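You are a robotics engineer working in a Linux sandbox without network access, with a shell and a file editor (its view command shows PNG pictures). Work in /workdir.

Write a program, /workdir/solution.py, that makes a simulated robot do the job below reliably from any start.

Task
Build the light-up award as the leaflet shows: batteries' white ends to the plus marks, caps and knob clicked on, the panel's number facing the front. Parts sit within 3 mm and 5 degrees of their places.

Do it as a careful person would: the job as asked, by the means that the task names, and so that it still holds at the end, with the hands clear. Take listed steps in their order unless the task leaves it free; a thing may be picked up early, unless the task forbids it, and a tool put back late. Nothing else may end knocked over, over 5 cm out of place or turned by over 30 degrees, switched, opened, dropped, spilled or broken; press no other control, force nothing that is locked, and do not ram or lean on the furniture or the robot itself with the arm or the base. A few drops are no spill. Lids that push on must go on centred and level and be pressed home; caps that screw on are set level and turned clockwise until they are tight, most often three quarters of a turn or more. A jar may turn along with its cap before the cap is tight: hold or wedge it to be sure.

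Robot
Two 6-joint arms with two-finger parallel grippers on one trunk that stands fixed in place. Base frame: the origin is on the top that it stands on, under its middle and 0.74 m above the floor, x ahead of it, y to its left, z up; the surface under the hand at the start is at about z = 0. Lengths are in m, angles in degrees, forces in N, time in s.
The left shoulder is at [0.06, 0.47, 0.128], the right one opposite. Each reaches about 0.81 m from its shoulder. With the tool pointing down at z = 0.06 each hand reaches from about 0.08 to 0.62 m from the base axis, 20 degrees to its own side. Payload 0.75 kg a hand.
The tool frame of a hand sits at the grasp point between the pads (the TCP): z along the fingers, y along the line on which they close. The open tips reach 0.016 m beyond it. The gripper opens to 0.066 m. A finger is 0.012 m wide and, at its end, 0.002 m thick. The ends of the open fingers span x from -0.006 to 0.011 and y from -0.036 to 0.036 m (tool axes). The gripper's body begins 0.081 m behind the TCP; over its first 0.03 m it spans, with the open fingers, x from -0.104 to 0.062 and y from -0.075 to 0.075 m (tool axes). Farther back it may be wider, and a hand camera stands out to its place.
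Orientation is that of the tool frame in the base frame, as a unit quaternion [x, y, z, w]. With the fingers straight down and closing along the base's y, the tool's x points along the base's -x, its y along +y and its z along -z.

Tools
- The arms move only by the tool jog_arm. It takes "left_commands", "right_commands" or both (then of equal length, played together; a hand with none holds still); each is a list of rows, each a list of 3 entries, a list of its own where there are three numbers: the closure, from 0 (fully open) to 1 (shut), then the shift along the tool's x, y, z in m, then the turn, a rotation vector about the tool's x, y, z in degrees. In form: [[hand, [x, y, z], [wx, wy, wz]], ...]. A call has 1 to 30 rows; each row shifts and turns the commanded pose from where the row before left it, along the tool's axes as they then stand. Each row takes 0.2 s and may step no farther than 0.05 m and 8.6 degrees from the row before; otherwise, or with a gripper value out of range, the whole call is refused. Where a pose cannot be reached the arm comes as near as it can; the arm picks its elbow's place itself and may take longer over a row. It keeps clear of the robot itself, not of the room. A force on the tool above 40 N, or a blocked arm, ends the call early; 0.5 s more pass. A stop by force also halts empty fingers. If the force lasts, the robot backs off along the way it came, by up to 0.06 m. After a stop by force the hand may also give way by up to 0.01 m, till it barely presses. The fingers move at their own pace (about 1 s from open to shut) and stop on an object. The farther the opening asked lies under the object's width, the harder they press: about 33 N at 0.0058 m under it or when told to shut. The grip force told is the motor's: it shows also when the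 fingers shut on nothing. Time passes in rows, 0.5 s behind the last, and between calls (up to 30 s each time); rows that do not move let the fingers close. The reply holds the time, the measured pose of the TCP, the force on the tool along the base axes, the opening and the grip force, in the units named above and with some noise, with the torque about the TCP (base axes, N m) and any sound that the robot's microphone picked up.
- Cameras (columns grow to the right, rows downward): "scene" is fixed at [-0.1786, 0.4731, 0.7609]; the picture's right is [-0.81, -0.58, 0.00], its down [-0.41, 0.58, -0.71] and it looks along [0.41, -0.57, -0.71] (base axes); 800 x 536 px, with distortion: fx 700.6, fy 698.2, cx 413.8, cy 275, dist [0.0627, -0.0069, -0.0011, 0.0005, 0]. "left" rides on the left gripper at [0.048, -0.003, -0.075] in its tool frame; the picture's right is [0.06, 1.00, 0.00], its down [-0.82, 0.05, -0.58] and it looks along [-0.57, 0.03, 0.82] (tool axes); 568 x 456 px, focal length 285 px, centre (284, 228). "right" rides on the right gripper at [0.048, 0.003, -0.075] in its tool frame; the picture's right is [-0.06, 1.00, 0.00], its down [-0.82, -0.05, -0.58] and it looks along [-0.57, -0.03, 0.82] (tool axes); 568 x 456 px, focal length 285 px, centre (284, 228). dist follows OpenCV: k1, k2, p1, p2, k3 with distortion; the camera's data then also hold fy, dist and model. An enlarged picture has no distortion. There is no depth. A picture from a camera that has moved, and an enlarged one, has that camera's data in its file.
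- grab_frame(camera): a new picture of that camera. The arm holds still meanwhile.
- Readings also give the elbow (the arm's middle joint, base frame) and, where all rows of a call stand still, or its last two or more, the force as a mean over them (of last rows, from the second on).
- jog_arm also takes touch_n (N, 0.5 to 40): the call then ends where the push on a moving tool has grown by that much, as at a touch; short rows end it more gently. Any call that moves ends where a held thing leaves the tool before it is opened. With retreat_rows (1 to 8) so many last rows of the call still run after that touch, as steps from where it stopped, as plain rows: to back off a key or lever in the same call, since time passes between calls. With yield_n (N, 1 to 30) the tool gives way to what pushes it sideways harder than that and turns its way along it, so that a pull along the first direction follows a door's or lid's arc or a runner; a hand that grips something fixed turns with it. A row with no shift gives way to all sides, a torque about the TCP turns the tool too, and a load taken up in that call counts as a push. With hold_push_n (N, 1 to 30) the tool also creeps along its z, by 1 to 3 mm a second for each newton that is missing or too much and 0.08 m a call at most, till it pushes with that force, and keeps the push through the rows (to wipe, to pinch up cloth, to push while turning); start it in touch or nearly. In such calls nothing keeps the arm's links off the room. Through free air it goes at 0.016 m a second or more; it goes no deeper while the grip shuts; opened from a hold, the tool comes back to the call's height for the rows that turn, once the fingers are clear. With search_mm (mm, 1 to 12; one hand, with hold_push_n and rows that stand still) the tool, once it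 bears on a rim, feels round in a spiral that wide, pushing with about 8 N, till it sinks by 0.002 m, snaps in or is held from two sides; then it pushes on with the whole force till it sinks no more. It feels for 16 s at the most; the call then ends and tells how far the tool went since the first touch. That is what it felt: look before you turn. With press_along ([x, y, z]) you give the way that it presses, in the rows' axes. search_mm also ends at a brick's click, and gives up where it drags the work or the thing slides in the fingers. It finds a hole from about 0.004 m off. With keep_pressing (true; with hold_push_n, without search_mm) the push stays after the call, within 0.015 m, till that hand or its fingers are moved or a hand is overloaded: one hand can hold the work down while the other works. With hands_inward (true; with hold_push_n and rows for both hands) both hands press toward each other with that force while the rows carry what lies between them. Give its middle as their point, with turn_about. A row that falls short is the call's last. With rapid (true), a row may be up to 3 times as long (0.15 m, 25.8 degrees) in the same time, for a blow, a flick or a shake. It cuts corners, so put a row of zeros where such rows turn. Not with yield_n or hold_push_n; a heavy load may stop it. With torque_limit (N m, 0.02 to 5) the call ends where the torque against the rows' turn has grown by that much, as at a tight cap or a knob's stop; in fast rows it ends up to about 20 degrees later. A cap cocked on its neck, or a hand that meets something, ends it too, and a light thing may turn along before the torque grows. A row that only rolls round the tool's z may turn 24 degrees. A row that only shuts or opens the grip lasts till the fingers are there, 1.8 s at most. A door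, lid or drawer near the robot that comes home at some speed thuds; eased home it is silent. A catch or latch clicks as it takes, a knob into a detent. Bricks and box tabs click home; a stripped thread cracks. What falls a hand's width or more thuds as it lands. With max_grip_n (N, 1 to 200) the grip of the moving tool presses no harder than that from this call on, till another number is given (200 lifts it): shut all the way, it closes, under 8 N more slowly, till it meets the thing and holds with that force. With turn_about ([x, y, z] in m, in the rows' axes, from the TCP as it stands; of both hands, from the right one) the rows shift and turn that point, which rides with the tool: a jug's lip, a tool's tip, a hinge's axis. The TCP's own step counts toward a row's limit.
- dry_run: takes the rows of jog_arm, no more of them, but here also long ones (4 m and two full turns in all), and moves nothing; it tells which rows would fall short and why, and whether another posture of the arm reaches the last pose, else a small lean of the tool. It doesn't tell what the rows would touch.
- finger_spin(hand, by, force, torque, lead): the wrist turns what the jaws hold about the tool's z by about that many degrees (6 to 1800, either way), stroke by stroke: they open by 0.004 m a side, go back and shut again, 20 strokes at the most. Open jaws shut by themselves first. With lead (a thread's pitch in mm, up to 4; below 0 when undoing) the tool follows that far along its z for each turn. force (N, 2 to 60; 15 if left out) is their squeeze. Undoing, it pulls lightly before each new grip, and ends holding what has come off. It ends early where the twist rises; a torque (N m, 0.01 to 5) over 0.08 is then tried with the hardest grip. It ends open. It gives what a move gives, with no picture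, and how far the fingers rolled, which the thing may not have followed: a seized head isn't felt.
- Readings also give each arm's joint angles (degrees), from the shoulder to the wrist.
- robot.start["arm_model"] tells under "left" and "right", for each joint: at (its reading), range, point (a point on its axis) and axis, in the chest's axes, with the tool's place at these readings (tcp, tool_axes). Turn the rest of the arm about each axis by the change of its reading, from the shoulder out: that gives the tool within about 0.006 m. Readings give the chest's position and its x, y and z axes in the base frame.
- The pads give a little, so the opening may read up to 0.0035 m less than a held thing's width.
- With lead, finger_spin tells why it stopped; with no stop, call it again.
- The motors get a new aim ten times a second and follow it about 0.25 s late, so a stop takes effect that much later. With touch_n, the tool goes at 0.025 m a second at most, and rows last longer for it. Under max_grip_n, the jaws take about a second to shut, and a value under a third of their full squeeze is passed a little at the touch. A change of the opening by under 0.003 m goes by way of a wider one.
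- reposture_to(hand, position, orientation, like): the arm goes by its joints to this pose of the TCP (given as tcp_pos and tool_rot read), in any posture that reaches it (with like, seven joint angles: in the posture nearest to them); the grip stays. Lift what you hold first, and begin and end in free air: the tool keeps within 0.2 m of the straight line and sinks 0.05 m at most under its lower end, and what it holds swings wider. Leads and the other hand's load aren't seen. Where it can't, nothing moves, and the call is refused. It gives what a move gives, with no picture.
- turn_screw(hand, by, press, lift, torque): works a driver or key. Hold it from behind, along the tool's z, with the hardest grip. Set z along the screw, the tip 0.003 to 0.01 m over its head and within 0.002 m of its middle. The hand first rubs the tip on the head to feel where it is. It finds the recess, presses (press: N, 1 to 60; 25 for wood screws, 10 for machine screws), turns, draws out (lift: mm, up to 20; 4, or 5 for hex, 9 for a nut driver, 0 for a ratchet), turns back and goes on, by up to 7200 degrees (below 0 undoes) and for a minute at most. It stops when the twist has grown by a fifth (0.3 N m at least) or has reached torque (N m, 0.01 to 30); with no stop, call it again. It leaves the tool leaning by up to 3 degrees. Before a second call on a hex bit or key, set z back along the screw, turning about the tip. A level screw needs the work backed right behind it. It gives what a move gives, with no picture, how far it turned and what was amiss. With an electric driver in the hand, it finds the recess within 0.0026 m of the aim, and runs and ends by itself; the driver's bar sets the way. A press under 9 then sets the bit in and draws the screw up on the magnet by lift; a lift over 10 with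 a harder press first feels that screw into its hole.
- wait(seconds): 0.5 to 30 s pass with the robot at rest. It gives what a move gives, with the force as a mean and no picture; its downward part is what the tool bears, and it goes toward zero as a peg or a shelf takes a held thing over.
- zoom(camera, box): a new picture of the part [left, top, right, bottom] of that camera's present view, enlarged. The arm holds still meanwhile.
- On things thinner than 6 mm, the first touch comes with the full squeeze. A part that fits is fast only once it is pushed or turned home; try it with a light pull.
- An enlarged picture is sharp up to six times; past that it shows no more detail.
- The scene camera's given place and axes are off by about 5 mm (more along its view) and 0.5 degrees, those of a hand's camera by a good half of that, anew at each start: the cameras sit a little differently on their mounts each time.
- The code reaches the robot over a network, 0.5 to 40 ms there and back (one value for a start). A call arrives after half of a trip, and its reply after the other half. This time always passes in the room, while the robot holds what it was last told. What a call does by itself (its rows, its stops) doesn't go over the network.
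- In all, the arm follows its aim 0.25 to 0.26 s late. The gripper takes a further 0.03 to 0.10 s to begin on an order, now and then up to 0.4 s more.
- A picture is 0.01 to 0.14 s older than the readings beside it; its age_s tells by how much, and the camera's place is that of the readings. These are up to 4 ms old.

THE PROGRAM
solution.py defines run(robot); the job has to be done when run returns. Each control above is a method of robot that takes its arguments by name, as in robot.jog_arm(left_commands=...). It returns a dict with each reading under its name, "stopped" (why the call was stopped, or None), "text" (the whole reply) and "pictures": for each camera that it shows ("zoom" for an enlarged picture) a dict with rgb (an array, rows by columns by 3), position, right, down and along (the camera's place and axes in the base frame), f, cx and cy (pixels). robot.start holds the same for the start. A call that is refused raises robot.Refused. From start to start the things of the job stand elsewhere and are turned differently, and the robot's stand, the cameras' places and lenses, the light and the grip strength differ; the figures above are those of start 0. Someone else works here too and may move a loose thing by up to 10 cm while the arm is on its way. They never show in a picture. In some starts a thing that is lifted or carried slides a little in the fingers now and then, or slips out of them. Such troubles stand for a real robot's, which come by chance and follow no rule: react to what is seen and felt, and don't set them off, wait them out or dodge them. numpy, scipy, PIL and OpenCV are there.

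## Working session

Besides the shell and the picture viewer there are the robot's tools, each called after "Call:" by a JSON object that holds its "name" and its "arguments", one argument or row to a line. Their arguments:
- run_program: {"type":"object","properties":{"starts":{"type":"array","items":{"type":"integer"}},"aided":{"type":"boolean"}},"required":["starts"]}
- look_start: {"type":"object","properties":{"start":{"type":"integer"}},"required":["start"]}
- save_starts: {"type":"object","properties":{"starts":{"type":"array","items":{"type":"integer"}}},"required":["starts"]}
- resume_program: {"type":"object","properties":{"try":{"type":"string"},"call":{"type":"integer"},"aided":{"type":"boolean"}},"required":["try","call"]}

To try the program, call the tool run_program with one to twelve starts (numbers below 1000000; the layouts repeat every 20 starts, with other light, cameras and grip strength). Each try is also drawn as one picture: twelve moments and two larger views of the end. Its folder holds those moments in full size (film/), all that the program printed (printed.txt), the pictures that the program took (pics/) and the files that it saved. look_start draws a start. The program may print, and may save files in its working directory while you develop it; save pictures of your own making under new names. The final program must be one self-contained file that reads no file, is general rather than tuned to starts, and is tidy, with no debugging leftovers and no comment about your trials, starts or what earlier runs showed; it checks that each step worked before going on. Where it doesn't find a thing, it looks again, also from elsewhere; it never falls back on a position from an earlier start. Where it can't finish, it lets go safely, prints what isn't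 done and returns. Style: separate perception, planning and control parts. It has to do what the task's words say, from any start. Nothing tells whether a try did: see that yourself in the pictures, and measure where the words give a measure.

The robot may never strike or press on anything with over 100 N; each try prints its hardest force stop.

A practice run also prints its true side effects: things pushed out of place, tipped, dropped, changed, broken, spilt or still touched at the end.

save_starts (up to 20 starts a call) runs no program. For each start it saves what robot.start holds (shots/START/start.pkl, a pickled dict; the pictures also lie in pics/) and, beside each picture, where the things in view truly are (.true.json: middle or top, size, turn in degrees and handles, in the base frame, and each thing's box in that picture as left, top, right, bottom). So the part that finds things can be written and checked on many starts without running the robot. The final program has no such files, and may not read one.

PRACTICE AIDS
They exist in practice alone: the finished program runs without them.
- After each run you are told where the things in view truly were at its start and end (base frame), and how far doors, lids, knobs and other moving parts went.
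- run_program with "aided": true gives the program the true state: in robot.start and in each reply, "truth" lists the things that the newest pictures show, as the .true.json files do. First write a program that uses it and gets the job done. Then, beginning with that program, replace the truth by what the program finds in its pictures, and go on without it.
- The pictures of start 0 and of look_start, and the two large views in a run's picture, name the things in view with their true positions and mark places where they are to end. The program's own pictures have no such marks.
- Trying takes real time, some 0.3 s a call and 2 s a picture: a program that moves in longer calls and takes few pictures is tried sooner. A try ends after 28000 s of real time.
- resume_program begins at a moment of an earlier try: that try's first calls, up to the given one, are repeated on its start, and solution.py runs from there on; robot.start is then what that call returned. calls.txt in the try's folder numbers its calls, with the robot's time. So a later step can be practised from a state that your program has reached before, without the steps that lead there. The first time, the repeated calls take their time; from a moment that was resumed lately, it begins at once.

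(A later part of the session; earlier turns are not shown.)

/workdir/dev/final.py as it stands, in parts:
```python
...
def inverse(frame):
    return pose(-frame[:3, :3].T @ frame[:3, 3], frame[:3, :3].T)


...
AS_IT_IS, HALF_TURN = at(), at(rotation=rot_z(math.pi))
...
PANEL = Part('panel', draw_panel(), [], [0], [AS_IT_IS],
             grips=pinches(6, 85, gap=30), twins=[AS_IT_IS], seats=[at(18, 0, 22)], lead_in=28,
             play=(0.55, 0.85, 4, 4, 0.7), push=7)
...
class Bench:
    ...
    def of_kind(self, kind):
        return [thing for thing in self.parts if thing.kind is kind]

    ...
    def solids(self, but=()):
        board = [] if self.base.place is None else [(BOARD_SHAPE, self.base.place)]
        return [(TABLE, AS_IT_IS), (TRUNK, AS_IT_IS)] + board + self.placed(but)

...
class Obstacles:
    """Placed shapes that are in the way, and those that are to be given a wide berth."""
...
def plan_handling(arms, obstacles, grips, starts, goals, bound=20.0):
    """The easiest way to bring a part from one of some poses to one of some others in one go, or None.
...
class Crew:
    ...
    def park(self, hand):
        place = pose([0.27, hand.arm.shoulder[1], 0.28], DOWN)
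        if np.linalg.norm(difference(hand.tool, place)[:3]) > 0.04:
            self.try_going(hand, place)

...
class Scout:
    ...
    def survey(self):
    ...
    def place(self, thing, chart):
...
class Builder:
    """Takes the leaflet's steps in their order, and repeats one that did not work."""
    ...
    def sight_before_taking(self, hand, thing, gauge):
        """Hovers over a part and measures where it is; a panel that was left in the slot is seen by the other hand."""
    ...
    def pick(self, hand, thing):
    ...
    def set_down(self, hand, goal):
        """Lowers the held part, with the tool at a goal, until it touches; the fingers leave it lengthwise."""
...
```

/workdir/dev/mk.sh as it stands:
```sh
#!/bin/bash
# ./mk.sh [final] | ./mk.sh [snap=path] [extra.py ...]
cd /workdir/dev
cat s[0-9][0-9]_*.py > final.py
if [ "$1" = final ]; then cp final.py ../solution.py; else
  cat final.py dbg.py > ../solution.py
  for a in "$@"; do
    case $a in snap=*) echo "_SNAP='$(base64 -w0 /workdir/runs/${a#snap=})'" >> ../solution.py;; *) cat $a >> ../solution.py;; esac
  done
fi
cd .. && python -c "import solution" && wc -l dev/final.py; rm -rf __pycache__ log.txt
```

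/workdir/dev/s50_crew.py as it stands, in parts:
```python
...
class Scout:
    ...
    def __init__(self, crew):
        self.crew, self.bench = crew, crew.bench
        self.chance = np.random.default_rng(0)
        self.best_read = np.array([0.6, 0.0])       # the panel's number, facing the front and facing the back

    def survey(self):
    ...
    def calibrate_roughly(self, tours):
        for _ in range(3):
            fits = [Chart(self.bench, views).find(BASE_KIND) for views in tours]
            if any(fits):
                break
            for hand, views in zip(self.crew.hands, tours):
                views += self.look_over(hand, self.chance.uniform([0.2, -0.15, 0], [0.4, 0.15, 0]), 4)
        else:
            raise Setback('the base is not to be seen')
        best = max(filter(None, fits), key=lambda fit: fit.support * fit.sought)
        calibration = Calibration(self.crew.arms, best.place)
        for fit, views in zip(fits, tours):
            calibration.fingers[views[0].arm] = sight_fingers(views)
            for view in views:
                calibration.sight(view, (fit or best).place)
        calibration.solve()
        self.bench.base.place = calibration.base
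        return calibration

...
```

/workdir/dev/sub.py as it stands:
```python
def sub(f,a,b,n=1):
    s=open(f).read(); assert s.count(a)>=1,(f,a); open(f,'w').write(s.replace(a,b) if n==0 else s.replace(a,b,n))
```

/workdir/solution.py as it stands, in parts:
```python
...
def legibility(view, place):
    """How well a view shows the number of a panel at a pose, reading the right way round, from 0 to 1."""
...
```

Call:
{"name": "run_program", "arguments": {
  "starts": [229,230,233,234,236,239]
}}

```text
start 229: the program ran to its end; ended at 785 s after 486 calls; force stops 0; side effects: none; picture: runs/047_start229/film.png
truly, at the start (base frame, m): led bar middle [0.427, 0.41, 0.023], turned 48.0 degrees; slotted cover middle [0.451, -0.119, 0.034], turned 94.0 degrees; engraved panel middle [0.492, 0.35, 0.082], turned -90.0 degrees; teal battery middle [0.22, 0.246, 0.022], turned -14.0 degrees; teal battery middle [0.155, 0.274, 0.007], turned -73.0 degrees; dome cap middle [0.285, -0.034, 0.022], turned -119.0 degrees; dome cap middle [0.304, -0.085, 0.022], turned 82.0 degrees; dimmer knob middle [0.304, -0.22, 0.023], turned 149.0 degrees; light base middle [0.357, 0.1, 0.038], turned -90.0 degrees; light kit board middle [0.377, 0.1, 0.019], turned -90.0 degrees
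truly, at the end (base frame, m): led bar middle [0.375, 0.099, 0.029], turned -90.0 degrees; slotted cover middle [0.357, 0.099, 0.054], turned -90.0 degrees; engraved panel middle [0.376, 0.099, 0.104], turned -90.0 degrees; dome cap middle [0.375, 0.18, 0.058], turned 13.0 degrees; dome cap middle [0.375, 0.018, 0.058], turned -173.0 degrees; dimmer knob middle [0.329, 0.018, 0.06], turned 42.0 degrees
The award is built.

start 230: the program ran to its end; ended at 706 s after 448 calls; force stops 0; side effects: none; picture: runs/047_start230/film.png
truly, at the start (base frame, m): led bar middle [0.422, 0.203, 0.023], turned 113.0 degrees; slotted cover middle [0.465, -0.316, 0.034], turned -91.0 degrees; engraved panel middle [0.492, 0.15, 0.082], turned -90.0 degrees; teal battery middle [0.476, 0.029, 0.022], turned 24.0 degrees; teal battery middle [0.254, -0.141, 0.022], turned -68.0 degrees; dome cap middle [0.279, -0.278, 0.022], turned -172.0 degrees; dome cap middle [0.292, -0.34, 0.022], turned -90.0 degrees; dimmer knob middle [0.292, -0.41, 0.023], turned -90.0 degrees; light base middle [0.357, -0.1, 0.038], turned -90.0 degrees; light kit board middle [0.377, -0.1, 0.019], turned -90.0 degrees; light-up award leaflet middle [0.66, -0.091, 0.133], turned -89.0 degrees
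truly, at the end (base frame, m): led bar middle [0.376, -0.101, 0.029], turned 90.0 degrees; slotted cover middle [0.358, -0.1, 0.054], turned -90.0 degrees; engraved panel middle [0.376, -0.101, 0.104], turned -90.0 degrees; teal battery middle [0.339, -0.073, 0.032], turned -90.0 degrees; dome cap middle [0.375, -0.019, 0.058], turned 54.0 degrees; dome cap middle [0.376, -0.181, 0.058], turned -43.0 degrees; dimmer knob middle [0.33, -0.181, 0.06], turned -62.0 degrees
The award is built.

start 233: the program ran to its end; ended at 765 s after 437 calls; force stops 0; side effects: none; picture: runs/047_start233/film.png
truly, at the start (base frame, m): led bar middle [0.311, 0.394, 0.023], turned -130.0 degrees; slotted cover middle [0.335, -0.15, 0.033], turned -79.0 degrees; engraved panel middle [0.442, 0.35, 0.082], turned -90.0 degrees; teal battery middle [0.345, 0.273, 0.022], turned 72.0 degrees; teal battery middle [0.168, 0.201, 0.022], turned -139.0 degrees; dome cap middle [0.228, -0.065, 0.022], turned -124.0 degrees; dome cap middle [0.242, -0.14, 0.022], turned -90.0 degrees; dimmer knob middle [0.228, -0.219, 0.023], turned -148.0 degrees; light base middle [0.307, 0.1, 0.038], turned -90.0 degrees; light kit board middle [0.327, 0.1, 0.019], turned -90.0 degrees
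truly, at the end (base frame, m): led bar middle [0.324, 0.101, 0.029], turned -90.0 degrees; slotted cover middle [0.306, 0.102, 0.054], turned -90.0 degrees; engraved panel middle [0.324, 0.102, 0.104], turned -90.0 degrees; dome cap middle [0.324, 0.182, 0.058], turned 94.0 degrees; dome cap middle [0.324, 0.02, 0.058], turned 131.0 degrees; dimmer knob middle [0.278, 0.02, 0.06], turned 2.0 degrees
The award is built.

start 234: the program ran to its end; ended at 726 s after 452 calls; force stops 0; side effects: none; picture: runs/047_start234/film.png
truly, at the start (base frame, m): led bar middle [0.408, 0.196, 0.023], turned -103.0 degrees; slotted cover middle [0.42, -0.326, 0.032], turned 12.0 degrees; engraved panel middle [0.492, 0.15, 0.082], turned -90.0 degrees; teal battery middle [0.464, 0.031, 0.022], turned -142.0 degrees; teal battery middle [0.509, -0.138, 0.022], turned -89.0 degrees; dome cap middle [0.282, -0.234, 0.022], turned -54.0 degrees; dome cap middle [0.292, -0.34, 0.022], turned -90.0 degrees; dimmer knob middle [0.292, -0.41, 0.023], turned -90.0 degrees; light base middle [0.357, -0.1, 0.038], turned -90.0 degrees; light kit board middle [0.377, -0.1, 0.019], turned -90.0 degrees; light-up award leaflet middle [0.659, -0.129, 0.133], turned -89.0 degrees
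truly, at the end (base frame, m): led bar middle [0.375, -0.101, 0.029], turned -90.0 degrees; slotted cover middle [0.357, -0.102, 0.054], turned -90.0 degrees; engraved panel middle [0.375, -0.102, 0.104], turned -89.0 degrees; teal battery middle [0.339, -0.073, 0.032], turned -90.0 degrees; dome cap middle [0.375, -0.02, 0.058], turned 137.0 degrees; dome cap middle [0.375, -0.182, 0.058], turned 166.0 degrees; dimmer knob middle [0.329, -0.182, 0.06], turned -31.0 degrees
While fitting the cap, the right arm stopped: stopped in row 16 (right hand): the held thing left the tool; the commanded pose is now the measured one.
The award is built.

start 236: the program ran to its end; ended at 749 s after 456 calls; force stops 0; side effects: none; picture: runs/047_start236/film.png
truly, at the start (base frame, m): led bar middle [0.446, -0.083, 0.023], turned -103.0 degrees; slotted cover middle [0.378, -0.44, 0.032], turned -106.0 degrees; engraved panel middle [0.442, 0.15, 0.082], turned -90.0 degrees; teal battery middle [0.366, 0.233, 0.022], turned 176.0 degrees; teal battery middle [0.405, -0.193, 0.022], turned 0.0 degrees; dome cap middle [0.233, -0.216, 0.022], turned -92.0 degrees; dome cap middle [0.23, -0.35, 0.022], turned -166.0 degrees; dimmer knob middle [0.242, -0.41, 0.023], turned -90.0 degrees; light base middle [0.307, -0.1, 0.038], turned -90.0 degrees; light kit board middle [0.327, -0.1, 0.019], turned -90.0 degrees; light-up award leaflet middle [0.622, -0.081, 0.133], turned -91.0 degrees
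truly, at the end (base frame, m): led bar middle [0.326, -0.1, 0.029], turned -90.0 degrees; slotted cover middle [0.307, -0.099, 0.054], turned -90.0 degrees; engraved panel middle [0.325, -0.098, 0.104], turned -90.0 degrees; teal battery middle [0.29, -0.072, 0.032], turned -90.0 degrees; dome cap middle [0.325, -0.019, 0.058], turned 142.0 degrees; dome cap middle [0.326, -0.181, 0.058], turned -122.0 degrees; dimmer knob middle [0.28, -0.181, 0.06], turned -62.0 degrees
The award is built.

start 239: the program ran to its end; ended at 855 s after 485 calls; force stops 0; side effects: none; picture: runs/047_start239/film.png
truly, at the start (base frame, m): led bar middle [0.364, -0.024, 0.023], turned -56.0 degrees; slotted cover middle [0.334, -0.344, 0.031], turned -178.0 degrees; engraved panel middle [0.392, 0.25, 0.082], turned -90.0 degrees; teal battery middle [0.174, -0.089, 0.022], turned -78.0 degrees; teal battery middle [0.162, 0.163, 0.022], turned 41.0 degrees; dome cap middle [0.189, -0.159, 0.022], turned -81.0 degrees; dome cap middle [0.178, -0.209, 0.022], turned 75.0 degrees; dimmer knob middle [0.183, -0.287, 0.023], turned -147.0 degrees; light base middle [0.257, 0.0, 0.038], turned -90.0 degrees; light kit board middle [0.277, 0.0, 0.019], turned -90.0 degrees; light-up award leaflet middle [0.571, 0.038, 0.133], turned -90.0 degrees
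truly, at the end (base frame, m): led bar middle [0.275, 0.0, 0.029], turned -90.0 degrees; slotted cover middle [0.257, 0.001, 0.054], turned -90.0 degrees; engraved panel middle [0.274, 0.0, 0.104], turned -90.0 degrees; teal battery middle [0.239, 0.029, 0.032], turned -90.0 degrees; dome cap middle [0.275, -0.08, 0.058], turned -77.0 degrees; dome cap middle [0.275, 0.082, 0.058], turned -34.0 degrees; dimmer knob middle [0.229, -0.08, 0.06], turned -55.0 degrees
While fitting the cap, it does not lie quite as it was seen.
While fitting the cap, it does not lie quite as it was seen.
The award is built.
```

```bash
cd /workdir/dev && for r in ../runs/047*; do echo == $r; awk '/INSTALL panel/{f=1} f' $r/log.txt | grep -E "PICK|panel sup|FEEL|APPROACH|CHECK|SETBACK|STOPPED" | awk '{k=$1 $3 $5; if(k!=p) print; p=k}' | cut -c1-110; done; grep -n -B8 -A3 "does not lie" ../runs/047_start239/log.txt | grep -E "PICK|fit#|UP|SETBACK|INSTALL" | cut -c1-130; grep " at " ../runs/047_start239/log.txt
```

```text
== ../runs/047_start229
[396] PICK panel left final tilt 0 cost 0.1 [493.33 354.65  15.  ]
[417]   fit#74 panel sup 0.40 n 536 d [ -8.6   3.7 -10.9  -1.3  -2.7  -0.1] sd [0.14 0.32 0.23]
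[417]   fit#76 panel sup 0.60 n 672 d [ 1.   0.3 13.5  0.5 -0.  -0.7] sd [0.06 0.15 0.07]
[417]   fit#78 panel sup 0.62 n 672 d [ 1.1  0.3  0.5  0.5 -0.  -0.7] sd [0.06 0.15 0.07]
[417]   fit#80 panel sup 0.63 n 675 d [  1.1   0.3 -12.5   0.5  -0.   -0.7] sd [0.06 0.15 0.07]
[431]   fit#84 panel sup 0.64 n 687 d [-0.6  0.   0.3 -0.2 -0.   0. ] sd [0.05 0.13 0.06]
[449] FEEL True 18 [-0.56 -0.2   2.84 -0.06  0.04 -0.06]
[463] APPROACH True left 0.3
[473]   fit#88 panel sup 0.65 n 529 d [ 0.3 -0.3  0.8  0.1  0.1 -0.1] sd [0.08 0.2  0.06]
[473] CHECK panel [ 0.42 -0.39  0.76  0.06  0.13 -0.05]
[482]   fit#92 panel sup 0.68 n 567 d [ 0.3 -0.3  0.7  0.1  0.1 -0. ] sd [0.08 0.19 0.05]
[482] CHECK panel [ 0.38 -0.35  0.69  0.07  0.1  -0.04]
== ../runs/047_start230
[369] PICK panel left final tilt 35 cost 3.4 [495.29 143.93  15.  ]
[387]   fit#70 panel sup 0.42 n 603 d [ 7.5  0.5 -8.5 -0.   0.7  0.1] sd [0.1  0.21 0.16]
[387]   fit#72 panel sup 0.64 n 719 d [-8.3  0.3 13.2  0.2 -0.4  0.3] sd [0.06 0.17 0.07]
[387]   fit#74 panel sup 0.66 n 719 d [-0.9  0.3  2.6  0.2 -0.3  0.3] sd [0.06 0.17 0.07]
[387]   fit#76 panel sup 0.67 n 721 d [ 6.6  0.3 -8.   0.2 -0.3  0.3] sd [0.06 0.17 0.07]
[393]   fit#80 panel sup 0.59 n 723 d [-0.1  0.5  0.1 -0.1 -0.1 -0. ] sd [0.06 0.15 0.06]
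[393]   fit#84 panel sup 0.40 n 743 d [-6.1  0.1  7.8  0.1 -0.4  0.1] sd [0.15 0.42 0.2 ]
[393]   fit#86 panel sup 0.34 n 619 d [-2.   2.5  2.2 -1.3 -0.3 -1. ] sd [0.16 0.54 0.18]
[399]   fit#90 panel sup 0.62 n 723 d [ 0.2 -0.1 -0.2  0.1  0.  -0. ] sd [0.05 0.14 0.06]
[399]   fit#92 panel sup 0.61 n 723 d [  7.7  -0.  -10.7   0.1   0.1  -0. ] sd [0.05 0.14 0.06]
[399]   fit#94 panel sup 0.43 n 606 d [-5.7 -0.7  7.6  0.4 -0.1  0.3] sd [0.14 0.4  0.18]
[399]   fit#96 panel sup 0.41 n 605 d [ 0.6 -0.1 -0.9  0.1  0.   0. ] sd [0.15 0.41 0.15]
[413]   fit#100 panel sup 0.65 n 721 d [-0.7 -0.1  0.1 -0.1 -0.  -0.1] sd [0.05 0.14 0.06]
[418] FEEL True 5 [-0.64  0.73  2.58  0.43  0.14 -0.1 ]
[430] APPROACH True left 0.5
[438]   fit#104 panel sup 0.64 n 548 d [-0.3 -0.6  0.7  0.   0.  -0.1] sd [0.08 0.25 0.06]
[438] CHECK panel [-0.24 -0.68  0.68  0.04  0.02 -0.1 ]
[445]   fit#108 panel sup 0.64 n 567 d [-0.3 -0.6  0.7  0.  -0.  -0.1] sd [0.09 0.24 0.06]
[445] CHECK panel [-0.26 -0.67  0.65  0.02 -0.   -0.12]
== ../runs/047_start233
[346] PICK panel left final tilt 0 cost 0.1 [442.21 354.32  15.  ]
[367]   fit#72 panel sup 0.39 n 583 d [-1.6 -0.6 -6.2  0.8 -0.4  0.1] sd [0.09 0.18 0.13]
[367]   fit#74 panel sup 0.65 n 677 d [-1.4 -0.3 16.1 -0.1  0.1 -0. ] sd [0.06 0.14 0.06]
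[367]   fit#76 panel sup 0.66 n 677 d [-1.4 -0.3  3.1 -0.1  0.1 -0. ] sd [0.06 0.14 0.06]
[374]   fit#82 panel sup 0.59 n 639 d [ 0.4 -0.  -0.1  0.2  0.   0.1] sd [0.06 0.14 0.06]
[374]   fit#86 panel sup 0.41 n 748 d [ 0.5  0.3 -5.2 -0.3  0.2  0.1] sd [0.09 0.23 0.12]
[374]   fit#88 panel sup 0.38 n 619 d [ 1.3  1.7 -5.4 -1.2  0.6  0.3] sd [0.16 0.36 0.16]
[384]   fit#92 panel sup 0.68 n 707 d [ 0.1 -0.   0.2  0.  -0.1 -0. ] sd [0.05 0.14 0.06]
[401] FEEL True 17 [ 0.3  -0.37  3.65  0.29  0.24 -0.05]
[412] APPROACH True left 0.2
[423]   fit#96 panel sup 0.59 n 525 d [ 0.1 -0.   0.4  0.   0.2  0. ] sd [0.09 0.23 0.07]
[423] CHECK panel [ 0.28 -0.01  0.44  0.01  0.16  0.04]
[433]   fit#100 panel sup 0.61 n 567 d [ 0.1 -0.1  0.5  0.   0.2  0. ] sd [0.09 0.22 0.06]
[433] CHECK panel [ 0.24 -0.11  0.54  0.02  0.15  0.03]
== ../runs/047_start234
[360] PICK panel left final tilt 35 cost 3.3 [497.31 152.64  15.  ]
[377]   fit#78 panel sup 0.35 n 620 d [ 5.6  0.6 -9.8 -0.3  0.7  0.3] sd [0.11 0.22 0.15]
[377]   fit#80 panel sup 0.64 n 720 d [-9.9  0.3 12.   0.2 -0.1  0.4] sd [0.06 0.18 0.07]
[377]   fit#84 panel sup 0.66 n 720 d [ 5.1  0.3 -9.2  0.2 -0.1  0.4] sd [0.06 0.18 0.07]
[387]   fit#88 panel sup 0.66 n 701 d [-0.   0.4 -0.  -0.3 -0.2 -0. ] sd [0.05 0.15 0.06]
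[400] FEEL True 13 [-0.06 -0.09  7.03  0.14 -0.33 -0.34]
[412] APPROACH True left 0.6
[421]   fit#92 panel sup 0.66 n 547 d [-0.  -0.4  0.6  0.1  1.7 -0. ] sd [0.1  0.25 0.07]
[421] CHECK panel [ 1.96 -0.54  0.59  0.09  1.71 -0.03]
[432]   fit#96 panel sup 0.65 n 547 d [ 0.  -0.3  0.6  0.2  1.7 -0. ] sd [0.1  0.25 0.07]
[432] CHECK panel [ 1.97 -0.48  0.62  0.16  1.68 -0.04]
[441]   fit#100 panel sup 0.62 n 545 d [-0.1 -0.4  0.8  0.1  0.  -0. ] sd [0.09 0.25 0.07]
[441] CHECK panel [-0.14 -0.5   0.76  0.08  0.   -0.02]
[449]   fit#104 panel sup 0.62 n 567 d [-0.1 -0.5  0.7  0.  -0.  -0. ] sd [0.09 0.25 0.06]
[449] CHECK panel [-0.17 -0.52  0.75  0.01 -0.03 -0.04]
== ../runs/047_start236
[385] PICK panel left final tilt 28 cost 2.1 [444.27 153.78  15.  ]
[402]   fit#74 panel sup 0.37 n 581 d [ 4.6  2.1  2.7 -0.4  5.   3. ] sd [0.12 0.28 0.16]
[402]   fit#76 panel sup 0.58 n 727 d [-11.4   0.6  19.9  -0.1  -0.3   0. ] sd [0.07 0.18 0.08]
[402]   fit#78 panel sup 0.57 n 724 d [-5.4  0.6  8.4 -0.1 -0.2  0. ] sd [0.07 0.18 0.08]
[402]   fit#80 panel sup 0.62 n 726 d [ 0.7  0.6 -3.1 -0.1 -0.2  0. ] sd [0.07 0.18 0.08]
[408]   fit#84 panel sup 0.62 n 737 d [ 0.  -0.3  0.1  0.  -0.1 -0. ] sd [0.05 0.15 0.06]
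[408]   fit#88 panel sup 0.44 n 611 d [-4.3 -2.2  5.3  1.2 -0.8  0.7] sd [0.15 0.44 0.18]
[408]   fit#90 panel sup 0.40 n 595 d [ 0.2 -0.  -0.7 -0.1 -0.  -0.2] sd [0.16 0.44 0.18]
[416]   fit#94 panel sup 0.63 n 737 d [ 0.   0.  -0.2 -0.1  0.2 -0. ] sd [0.05 0.14 0.06]
[427] FEEL True 11 [ 0.01 -0.39  5.1   0.28 -0.11 -0.  ]
[436] APPROACH True left 1.8
[445]   fit#98 panel sup 0.61 n 552 d [-0.5  1.   0.8  0.1  0.  -0. ] sd [0.1  0.26 0.07]
[445] CHECK panel [-0.44  0.86  0.8   0.12  0.05 -0.04]
[453]   fit#102 panel sup 0.60 n 567 d [-0.5  0.9  0.8  0.   0.  -0.1] sd [0.1  0.26 0.07]
[453] CHECK panel [-0.41  0.88  0.76  0.02  0.04 -0.05]
== ../runs/047_start239
[395] PICK panel left final tilt 0 cost 0.1 [391.4  250.98  15.  ]
[417]   fit#73 panel sup 0.52 n 651 d [ 1.   2.4 23.3 -1.4  1.2 -0.1] sd [0.09 0.21 0.12]
[417]   fit#75 panel sup 0.65 n 683 d [-1.1  0.4 15.4 -0.3  0.4  0. ] sd [0.06 0.15 0.06]
[417]   fit#79 panel sup 0.67 n 691 d [ -1.2   0.4 -10.6  -0.3   0.4   0. ] sd [0.06 0.15 0.06]
[425]   fit#83 panel sup 0.68 n 643 d [-0.  -0.1  0.1  0.2  0.  -0.1] sd [0.06 0.12 0.05]
[425]   fit#87 panel sup 0.44 n 714 d [-0.2 -0.4 -7.4  0.4 -0.2 -0.1] sd [0.09 0.22 0.12]
[425]   fit#89 panel sup 0.43 n 591 d [-0.  -1.2  0.4  1.  -0.1 -0.2] sd [0.15 0.33 0.13]
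[439]   fit#93 panel sup 0.70 n 700 d [ 0.2 -0.   0.1  0.1  0.   0.1] sd [0.04 0.13 0.06]
[454] FEEL True 15 [ 0.38 -0.25  5.03  0.2   0.22 -0.1 ]
[463] APPROACH True left 0.2
[474]   fit#97 panel sup 0.59 n 514 d [-0.2 -0.5  0.5 -0.   0.1 -0. ] sd [0.08 0.2  0.07]
[474] CHECK panel [-0.06 -0.49  0.49 -0.02  0.13 -0.02]
[482]   fit#101 panel sup 0.60 n 561 d [-0.2 -0.4  0.6  0.   0.1 -0. ] sd [0.08 0.2  0.06]
[482] CHECK panel [-0.11 -0.46  0.59  0.05  0.1  -0.01]
306-[269]   fit#40 cover sup 0.92 n 326 d [  0.7  -4.5 -11.8  -0.5  -3.8   0.2] sd [0.06 0.45 0.21]
308-[269] INSTALL cap [18. 81. 36.] cpu 28
309-[269] PICK cap right STOP tilt 20 cost 2.3 [ 170.84 -211.3    24.5 ]
312-[273]   fit#41 cap sup 0.93 n 110 d [  7.7   3.6  -9.3  18.5 -88.1   5. ] sd [0.12 0.12 0.18]
313-[273]   UP 1.00
314:[273] SETBACK it does not lie quite as it was seen
315-[273] INSTALL cap [18. 81. 36.] cpu 29
316-[273] PICK cap right final tilt 10 cost 0.6 [ 178.5  -207.67   15.19]
370-[317]   fit#50 cap sup 0.94 n 126 d [ 0.1 -0.2 -7.6 -0.5 -0.4  0. ] sd [0.11 0.26 0.52]
372-[317] INSTALL cap [ 18. -81.  36.] cpu 30
373-[317] PICK cap right STOP tilt 20 cost 2.3 [ 184.64 -163.22   24.5 ]
376-[320]   fit#51 cap sup 0.98 n 110 d [   4.8    5.7   -9.5  -21.4 -105.1  -95. ] sd [0.11 0.11 0.17]
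377-[320]   UP 1.00
378:[320] SETBACK it does not lie quite as it was seen
379-[320] INSTALL cap [ 18. -81.  36.] cpu 31
380-[320] PICK cap right final tilt 1 cost 0.1 [ 189.45 -157.55   15.  ]
[85] at leaflet [474.  38.   0.]
[85] at LED bar [363. -21.  15.]
[85] at battery [174. -89.  22.]
[85] at battery [161. 164.  22.]
[85] at cover [ 334. -341.   20.]
[85] at cap [ 185. -163.   24.]
[85] at cap [ 171. -211.   24.]
[85] at knob [ 183. -287.   15.]
[85] at panel [391. 251.  15.]
```

```bash
cd /workdir/dev && grep -E "\] at (cap|knob)" ../runs/0[34]*/log.txt | grep -vE " 15\.\]" | cut -d/ -f3- ; grep -lE "\] at cap" ../runs/0[34]*/log.txt | wc -l; grep -c "no hand can" ../runs/0[34]*/log.txt | grep -v ":0"; ls ../runs/047_start239/ | head -30; grep -n "^\[8[0-9]\]" ../runs/047_start239/log.txt | head -5
```

```text
034_start182/log.txt:[87] at cap None
037_start199/log.txt:[85] at cap [ 194. -161.   24.]
039_start213/log.txt:[79] at cap [ 243. -145.   24.]
044_start172/log.txt:[87] at cap [ 233. -144.   24.]
046_start220/log.txt:[86] at cap [ 187. -167.   24.]
047_start239/log.txt:[85] at cap [ 185. -163.   24.]
047_start239/log.txt:[85] at cap [ 171. -211.   24.]
101
../runs/032_start164/log.txt:9
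../runs/034_start182/log.txt:1
../runs/034_start183/log.txt:10
../runs/037_start186/log.txt:1
calls.txt
film
film.png
fits
hist.pkl
log.txt
pics
printed.txt
snap_130.pkl
snap_170.pkl
snap_207.pkl
snap_269.pkl
snap_273.pkl
snap_317.pkl
snap_320.pkl
snap_355.pkl
snap_395.pkl
snap_85.pkl
solution.py
50:[80]     l follow [127.1  61.  212.7] b -2.9 w 66.0
51:[84]     l follow [295.7  20.2 208.4] b -4.4 w 66.0
52:[85] cal 17 rms 0.77 [256.35   1.01  15.  ]
53:[85]   fit#1 rod sup 0.83 n 188 d [ 0.3 -2.3 -0.3 -0.5  1.1 -0.5] sd [0.27 0.33 0.47]
54:[85]   glow 0.007
```

```bash
cd /workdir/dev && cat > e11.py <<'E'

# ---- test: the panel is first turned round in its stand
_build=Builder.build
def _bd(b):
    b.scout.survey();t=b.bench.of_kind(PANEL)[0];print('read',b.scout.best_read)
    h=plan_handling({a:0 for a in b.crew.arms},Obstacles(b.bench.solids(but=[t])),PANEL.grips,[t.place],[t.place@HALF_TURN])
    hand=b.crew.hands[b.crew.arms.index(h.arm)];b.crew.park(hand.partner);hand.grip=h.grip
    b.sight_before_taking(hand,t,None);b.pick(hand,t);b.set_down(hand,t.place@HALF_TURN@inverse(hand.hold))
    b.crew.park(hand);b.scout.best_read=np.array([0.6,0.0])
    _build(b);print('read',b.scout.best_read)
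Builder.build=_bd
E
./mk.sh e11.py
```

```text
2469 dev/final.py
```

Call:
{"name": "run_program", "arguments": {
  "starts": [240,253]
}}

```text
start 240: the program ran to its end; ended at 1039 s after 570 calls; force stops 0; side effects: none; picture: runs/048_start240/film.png
truly, at the start (base frame, m): led bar middle [0.349, -0.019, 0.023], turned -111.0 degrees; slotted cover middle [0.308, -0.314, 0.033], turned 93.0 degrees; engraved panel middle [0.392, 0.25, 0.082], turned -90.0 degrees; teal battery middle [0.351, 0.218, 0.022], turned -109.0 degrees; teal battery middle [0.253, 0.266, 0.022], turned 111.0 degrees; dome cap middle [0.199, -0.165, 0.022], turned 152.0 degrees; dome cap middle [0.192, -0.24, 0.022], turned -90.0 degrees; dimmer knob middle [0.206, -0.292, 0.023], turned -56.0 degrees; light base middle [0.257, 0.0, 0.038], turned -90.0 degrees; light kit board middle [0.277, 0.0, 0.019], turned -90.0 degrees; light-up award leaflet middle [0.569, -0.022, 0.133], turned -92.0 degrees
truly, at the end (base frame, m): led bar middle [0.275, 0.0, 0.029], turned -90.0 degrees; slotted cover middle [0.257, 0.001, 0.054], turned -90.0 degrees; engraved panel middle [0.275, 0.0, 0.104], turned -90.0 degrees; teal battery middle [0.239, 0.029, 0.032], turned -90.0 degrees; dome cap middle [0.275, -0.08, 0.058], turned -179.0 degrees; dome cap middle [0.275, 0.082, 0.058], turned 123.0 degrees; dimmer knob middle [0.229, -0.08, 0.06], turned -55.0 degrees
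read [0.89 0.43]
While fitting the cap, it does not lie quite as it was seen.
read [0.6  0.69]
The award is built.

start 253: the program ran to its end; ended at 1084 s after 606 calls; force stops 0; side effects: none; picture: runs/048_start253/film.png
truly, at the start (base frame, m): led bar middle [0.311, 0.394, 0.023], turned -130.0 degrees; slotted cover middle [0.335, -0.15, 0.033], turned -79.0 degrees; engraved panel middle [0.442, 0.35, 0.082], turned -90.0 degrees; teal battery middle [0.345, 0.273, 0.022], turned 72.0 degrees; teal battery middle [0.168, 0.201, 0.022], turned -139.0 degrees; dome cap middle [0.228, -0.065, 0.022], turned -124.0 degrees; dome cap middle [0.242, -0.14, 0.022], turned -90.0 degrees; dimmer knob middle [0.228, -0.219, 0.023], turned -148.0 degrees; light base middle [0.307, 0.1, 0.038], turned -90.0 degrees; light kit board middle [0.327, 0.1, 0.019], turned -90.0 degrees
truly, at the end (base frame, m): led bar middle [0.327, 0.099, 0.029], turned -90.0 degrees; slotted cover middle [0.309, 0.1, 0.054], turned -90.0 degrees; engraved panel middle [0.327, 0.101, 0.104], turned -90.0 degrees; dome cap middle [0.326, 0.18, 0.058], turned 87.0 degrees; dome cap middle [0.326, 0.018, 0.058], turned 77.0 degrees; dimmer knob middle [0.28, 0.018, 0.06], turned 5.0 degrees
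read [0.89 0.43]
While fitting the cap, it does not lie quite as it was seen.
read [0.6  0.85]
The award is built.
```

```bash
cd /workdir/dev && python - <<'E'
from sub import sub
sub('s50_crew.py','''        self.best_read = np.array([0.6, 0.0])       # the panel's number, facing the front and facing the back
''','''        self.best_read = np.array([0.5, 0.0])       # the panel's number as facing the front (likelier), and the back
''')
E
./mk.sh final && python lint.py; diff <(cat old6/s[0-9][0-9]_*.py) ../solution.py; grep -n -i -E "open\(|pickle|truth|start [0-9]|trial|debug|TODO|print\(" ../solution.py
```

```text
2469 dev/final.py
unused def run 2462
458a459,467
> def engraved(x, z):
>     """Whether points of the panel's face, as seen from the front, belong to the digits of its number, 1,000."""
>     def oval(centre, half_width, half_height):
>         return np.hypot((x - centre) / half_width, (z - 56.4) / half_height) < 1
> 
>     one = (np.abs(x + 27.3) < 2) & (np.abs(z - 56.4) < 10.5)
>     return np.any([one] + [oval(centre, 6.8, 10.7) & ~oval(centre, 2.5, 9.3) for centre in (-4.2, 11.6, 27.4)], axis=0)
> 
> 
1166a1176,1186
> def legibility(view, place):
>     """How well a view shows the number of a panel at a pose, reading the right way round, from 0 to 1."""
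>     x, z = np.meshgrid(np.arange(-42, 42, 0.5), np.arange(35, 82, 0.5))
>     pixels = view.project(apply(place, np.dstack([x, z, np.full_like(x, 3.1)]) @ UPRIGHT_FACE.T * MM))
>     if view.shows(pixels).mean() < 0.95:
>         return 0.0
>     face, digits = view.sample(pixels).mean(axis=2), engraved(x, z)[18:-26, 8:-8].astype(np.float32)
>     slopes = [cv2.Sobel(cv2.GaussianBlur(image, (0, 0), 1.5), -1, 1, 0) for image in (face, digits)]
>     return np.abs(cv2.matchTemplate(*slopes, cv2.TM_CCOEFF_NORMED)).max()
> 
> 
1786c1806
< # Control: both arms at the table, getting about and looking around
---
> # Control: both arms at the table
1839a1860,1863
> # ======================================================================================================================
> # Perception at work: looking around for the things
> # ======================================================================================================================
> 
1848a1873
>         self.best_read = np.array([0.5, 0.0])       # the panel's number as facing the front (likelier), and the back
1901,1902c1926,1928
<             thing.place = self.bench.base.place @ at(*STAND_SPOT)
<             fit = chart.confirm(STAND, thing.place)
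---
>             stand = self.bench.base.place @ at(*STAND_SPOT)
>             fit = chart.confirm(STAND, stand)
>             thing.place = self.read_number(stand, chart.views)
1938a1965,1970
>     def read_number(self, stand, views):
>         """The panel's pose in its stand, that way round in which its number has been read best."""
>         ways = stand, stand @ HALF_TURN
>         self.best_read = np.maximum(self.best_read, [max(legibility(view, way) for view in views) for way in ways])
>         return ways[self.best_read.argmax()]
> 
2079c2111
<         self.watcher = self.hand.partner
---
>         self.watcher, self.seen = self.hand.partner, False
2081a2114,2119
>     def lookout(self):
>         """Until the panel has been seen, it is kept higher if the arm can do that: it may have slid in the fingers."""
>         usual = super().lookout()
>         higher = [] if self.seen else [raised(usual, extra * MM) for extra in (25, 20, 15, 10)]
>         return next((tool for tool in higher if self.hand.arm.reach(tool, 1 * DEG) is not None), usual)
> 
2106,2107c2144,2145
<     def watch(self, guess, reach):
<         """The panel's pose in the carrier's frame, or None unless it is near a guess."""
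---
>     def watch(self, guess, reach, slides=(0,)):
>         """The panel's pose in the carrier's frame, or None unless it is near a guess, or so many mm below it."""
2114c2152,2153
<         fit = measure(views, PANEL.shape, guess, reach, looseness(reach / 2, 2 * DEG), turns=swings)
---
>         fit = max((measure(views, PANEL.shape, guess @ at(z=-slide), reach, looseness(reach / 2, 2 * DEG), turns=swings)
>                    for slide in slides), key=lambda fit: fit.support)
2117,2118c2156,2157
<     def sight_held(self, reach):
<         hold = self.watch(self.hand.hold, reach)
---
>     def sight_held(self, reach, slides=(0,)):
>         hold = self.watch(self.hand.hold, reach, slides)
2121c2160
<         self.hand.hold = hold
---
>         self.hand.hold, self.seen = hold, True
2124c2163
<         self.sight_held(14 * MM)
---
>         self.sight_held(14 * MM, (0, 13, 26, 39))
2224:            print(f'While {title}, {trouble}.')
2371:                print(f'While bringing in the {kind.name}, {setback}.')
2467:        print(f'Giving up: {trouble}.')
2469:    print(f"Not built in: {', '.join(builder.undone())}." if builder.undone() else 'The award is built.')
```

```bash
cd /workdir/dev && python - <<'E'
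from sub import sub
sub('s50_crew.py','''        self.best_read = np.maximum(self.best_read, [max(legibility(view, way) for view in views) for way in ways])
''','''        for view in views:
            self.best_read = np.maximum(self.best_read, [legibility(view, way) for way in ways])
''')
E
./mk.sh final && python lint.py; md5sum ../solution.py
```

```text
2470 dev/final.py
unused def run 2463
29d61eb2293db7675c9f9c81d407f1ba  ../solution.py
```

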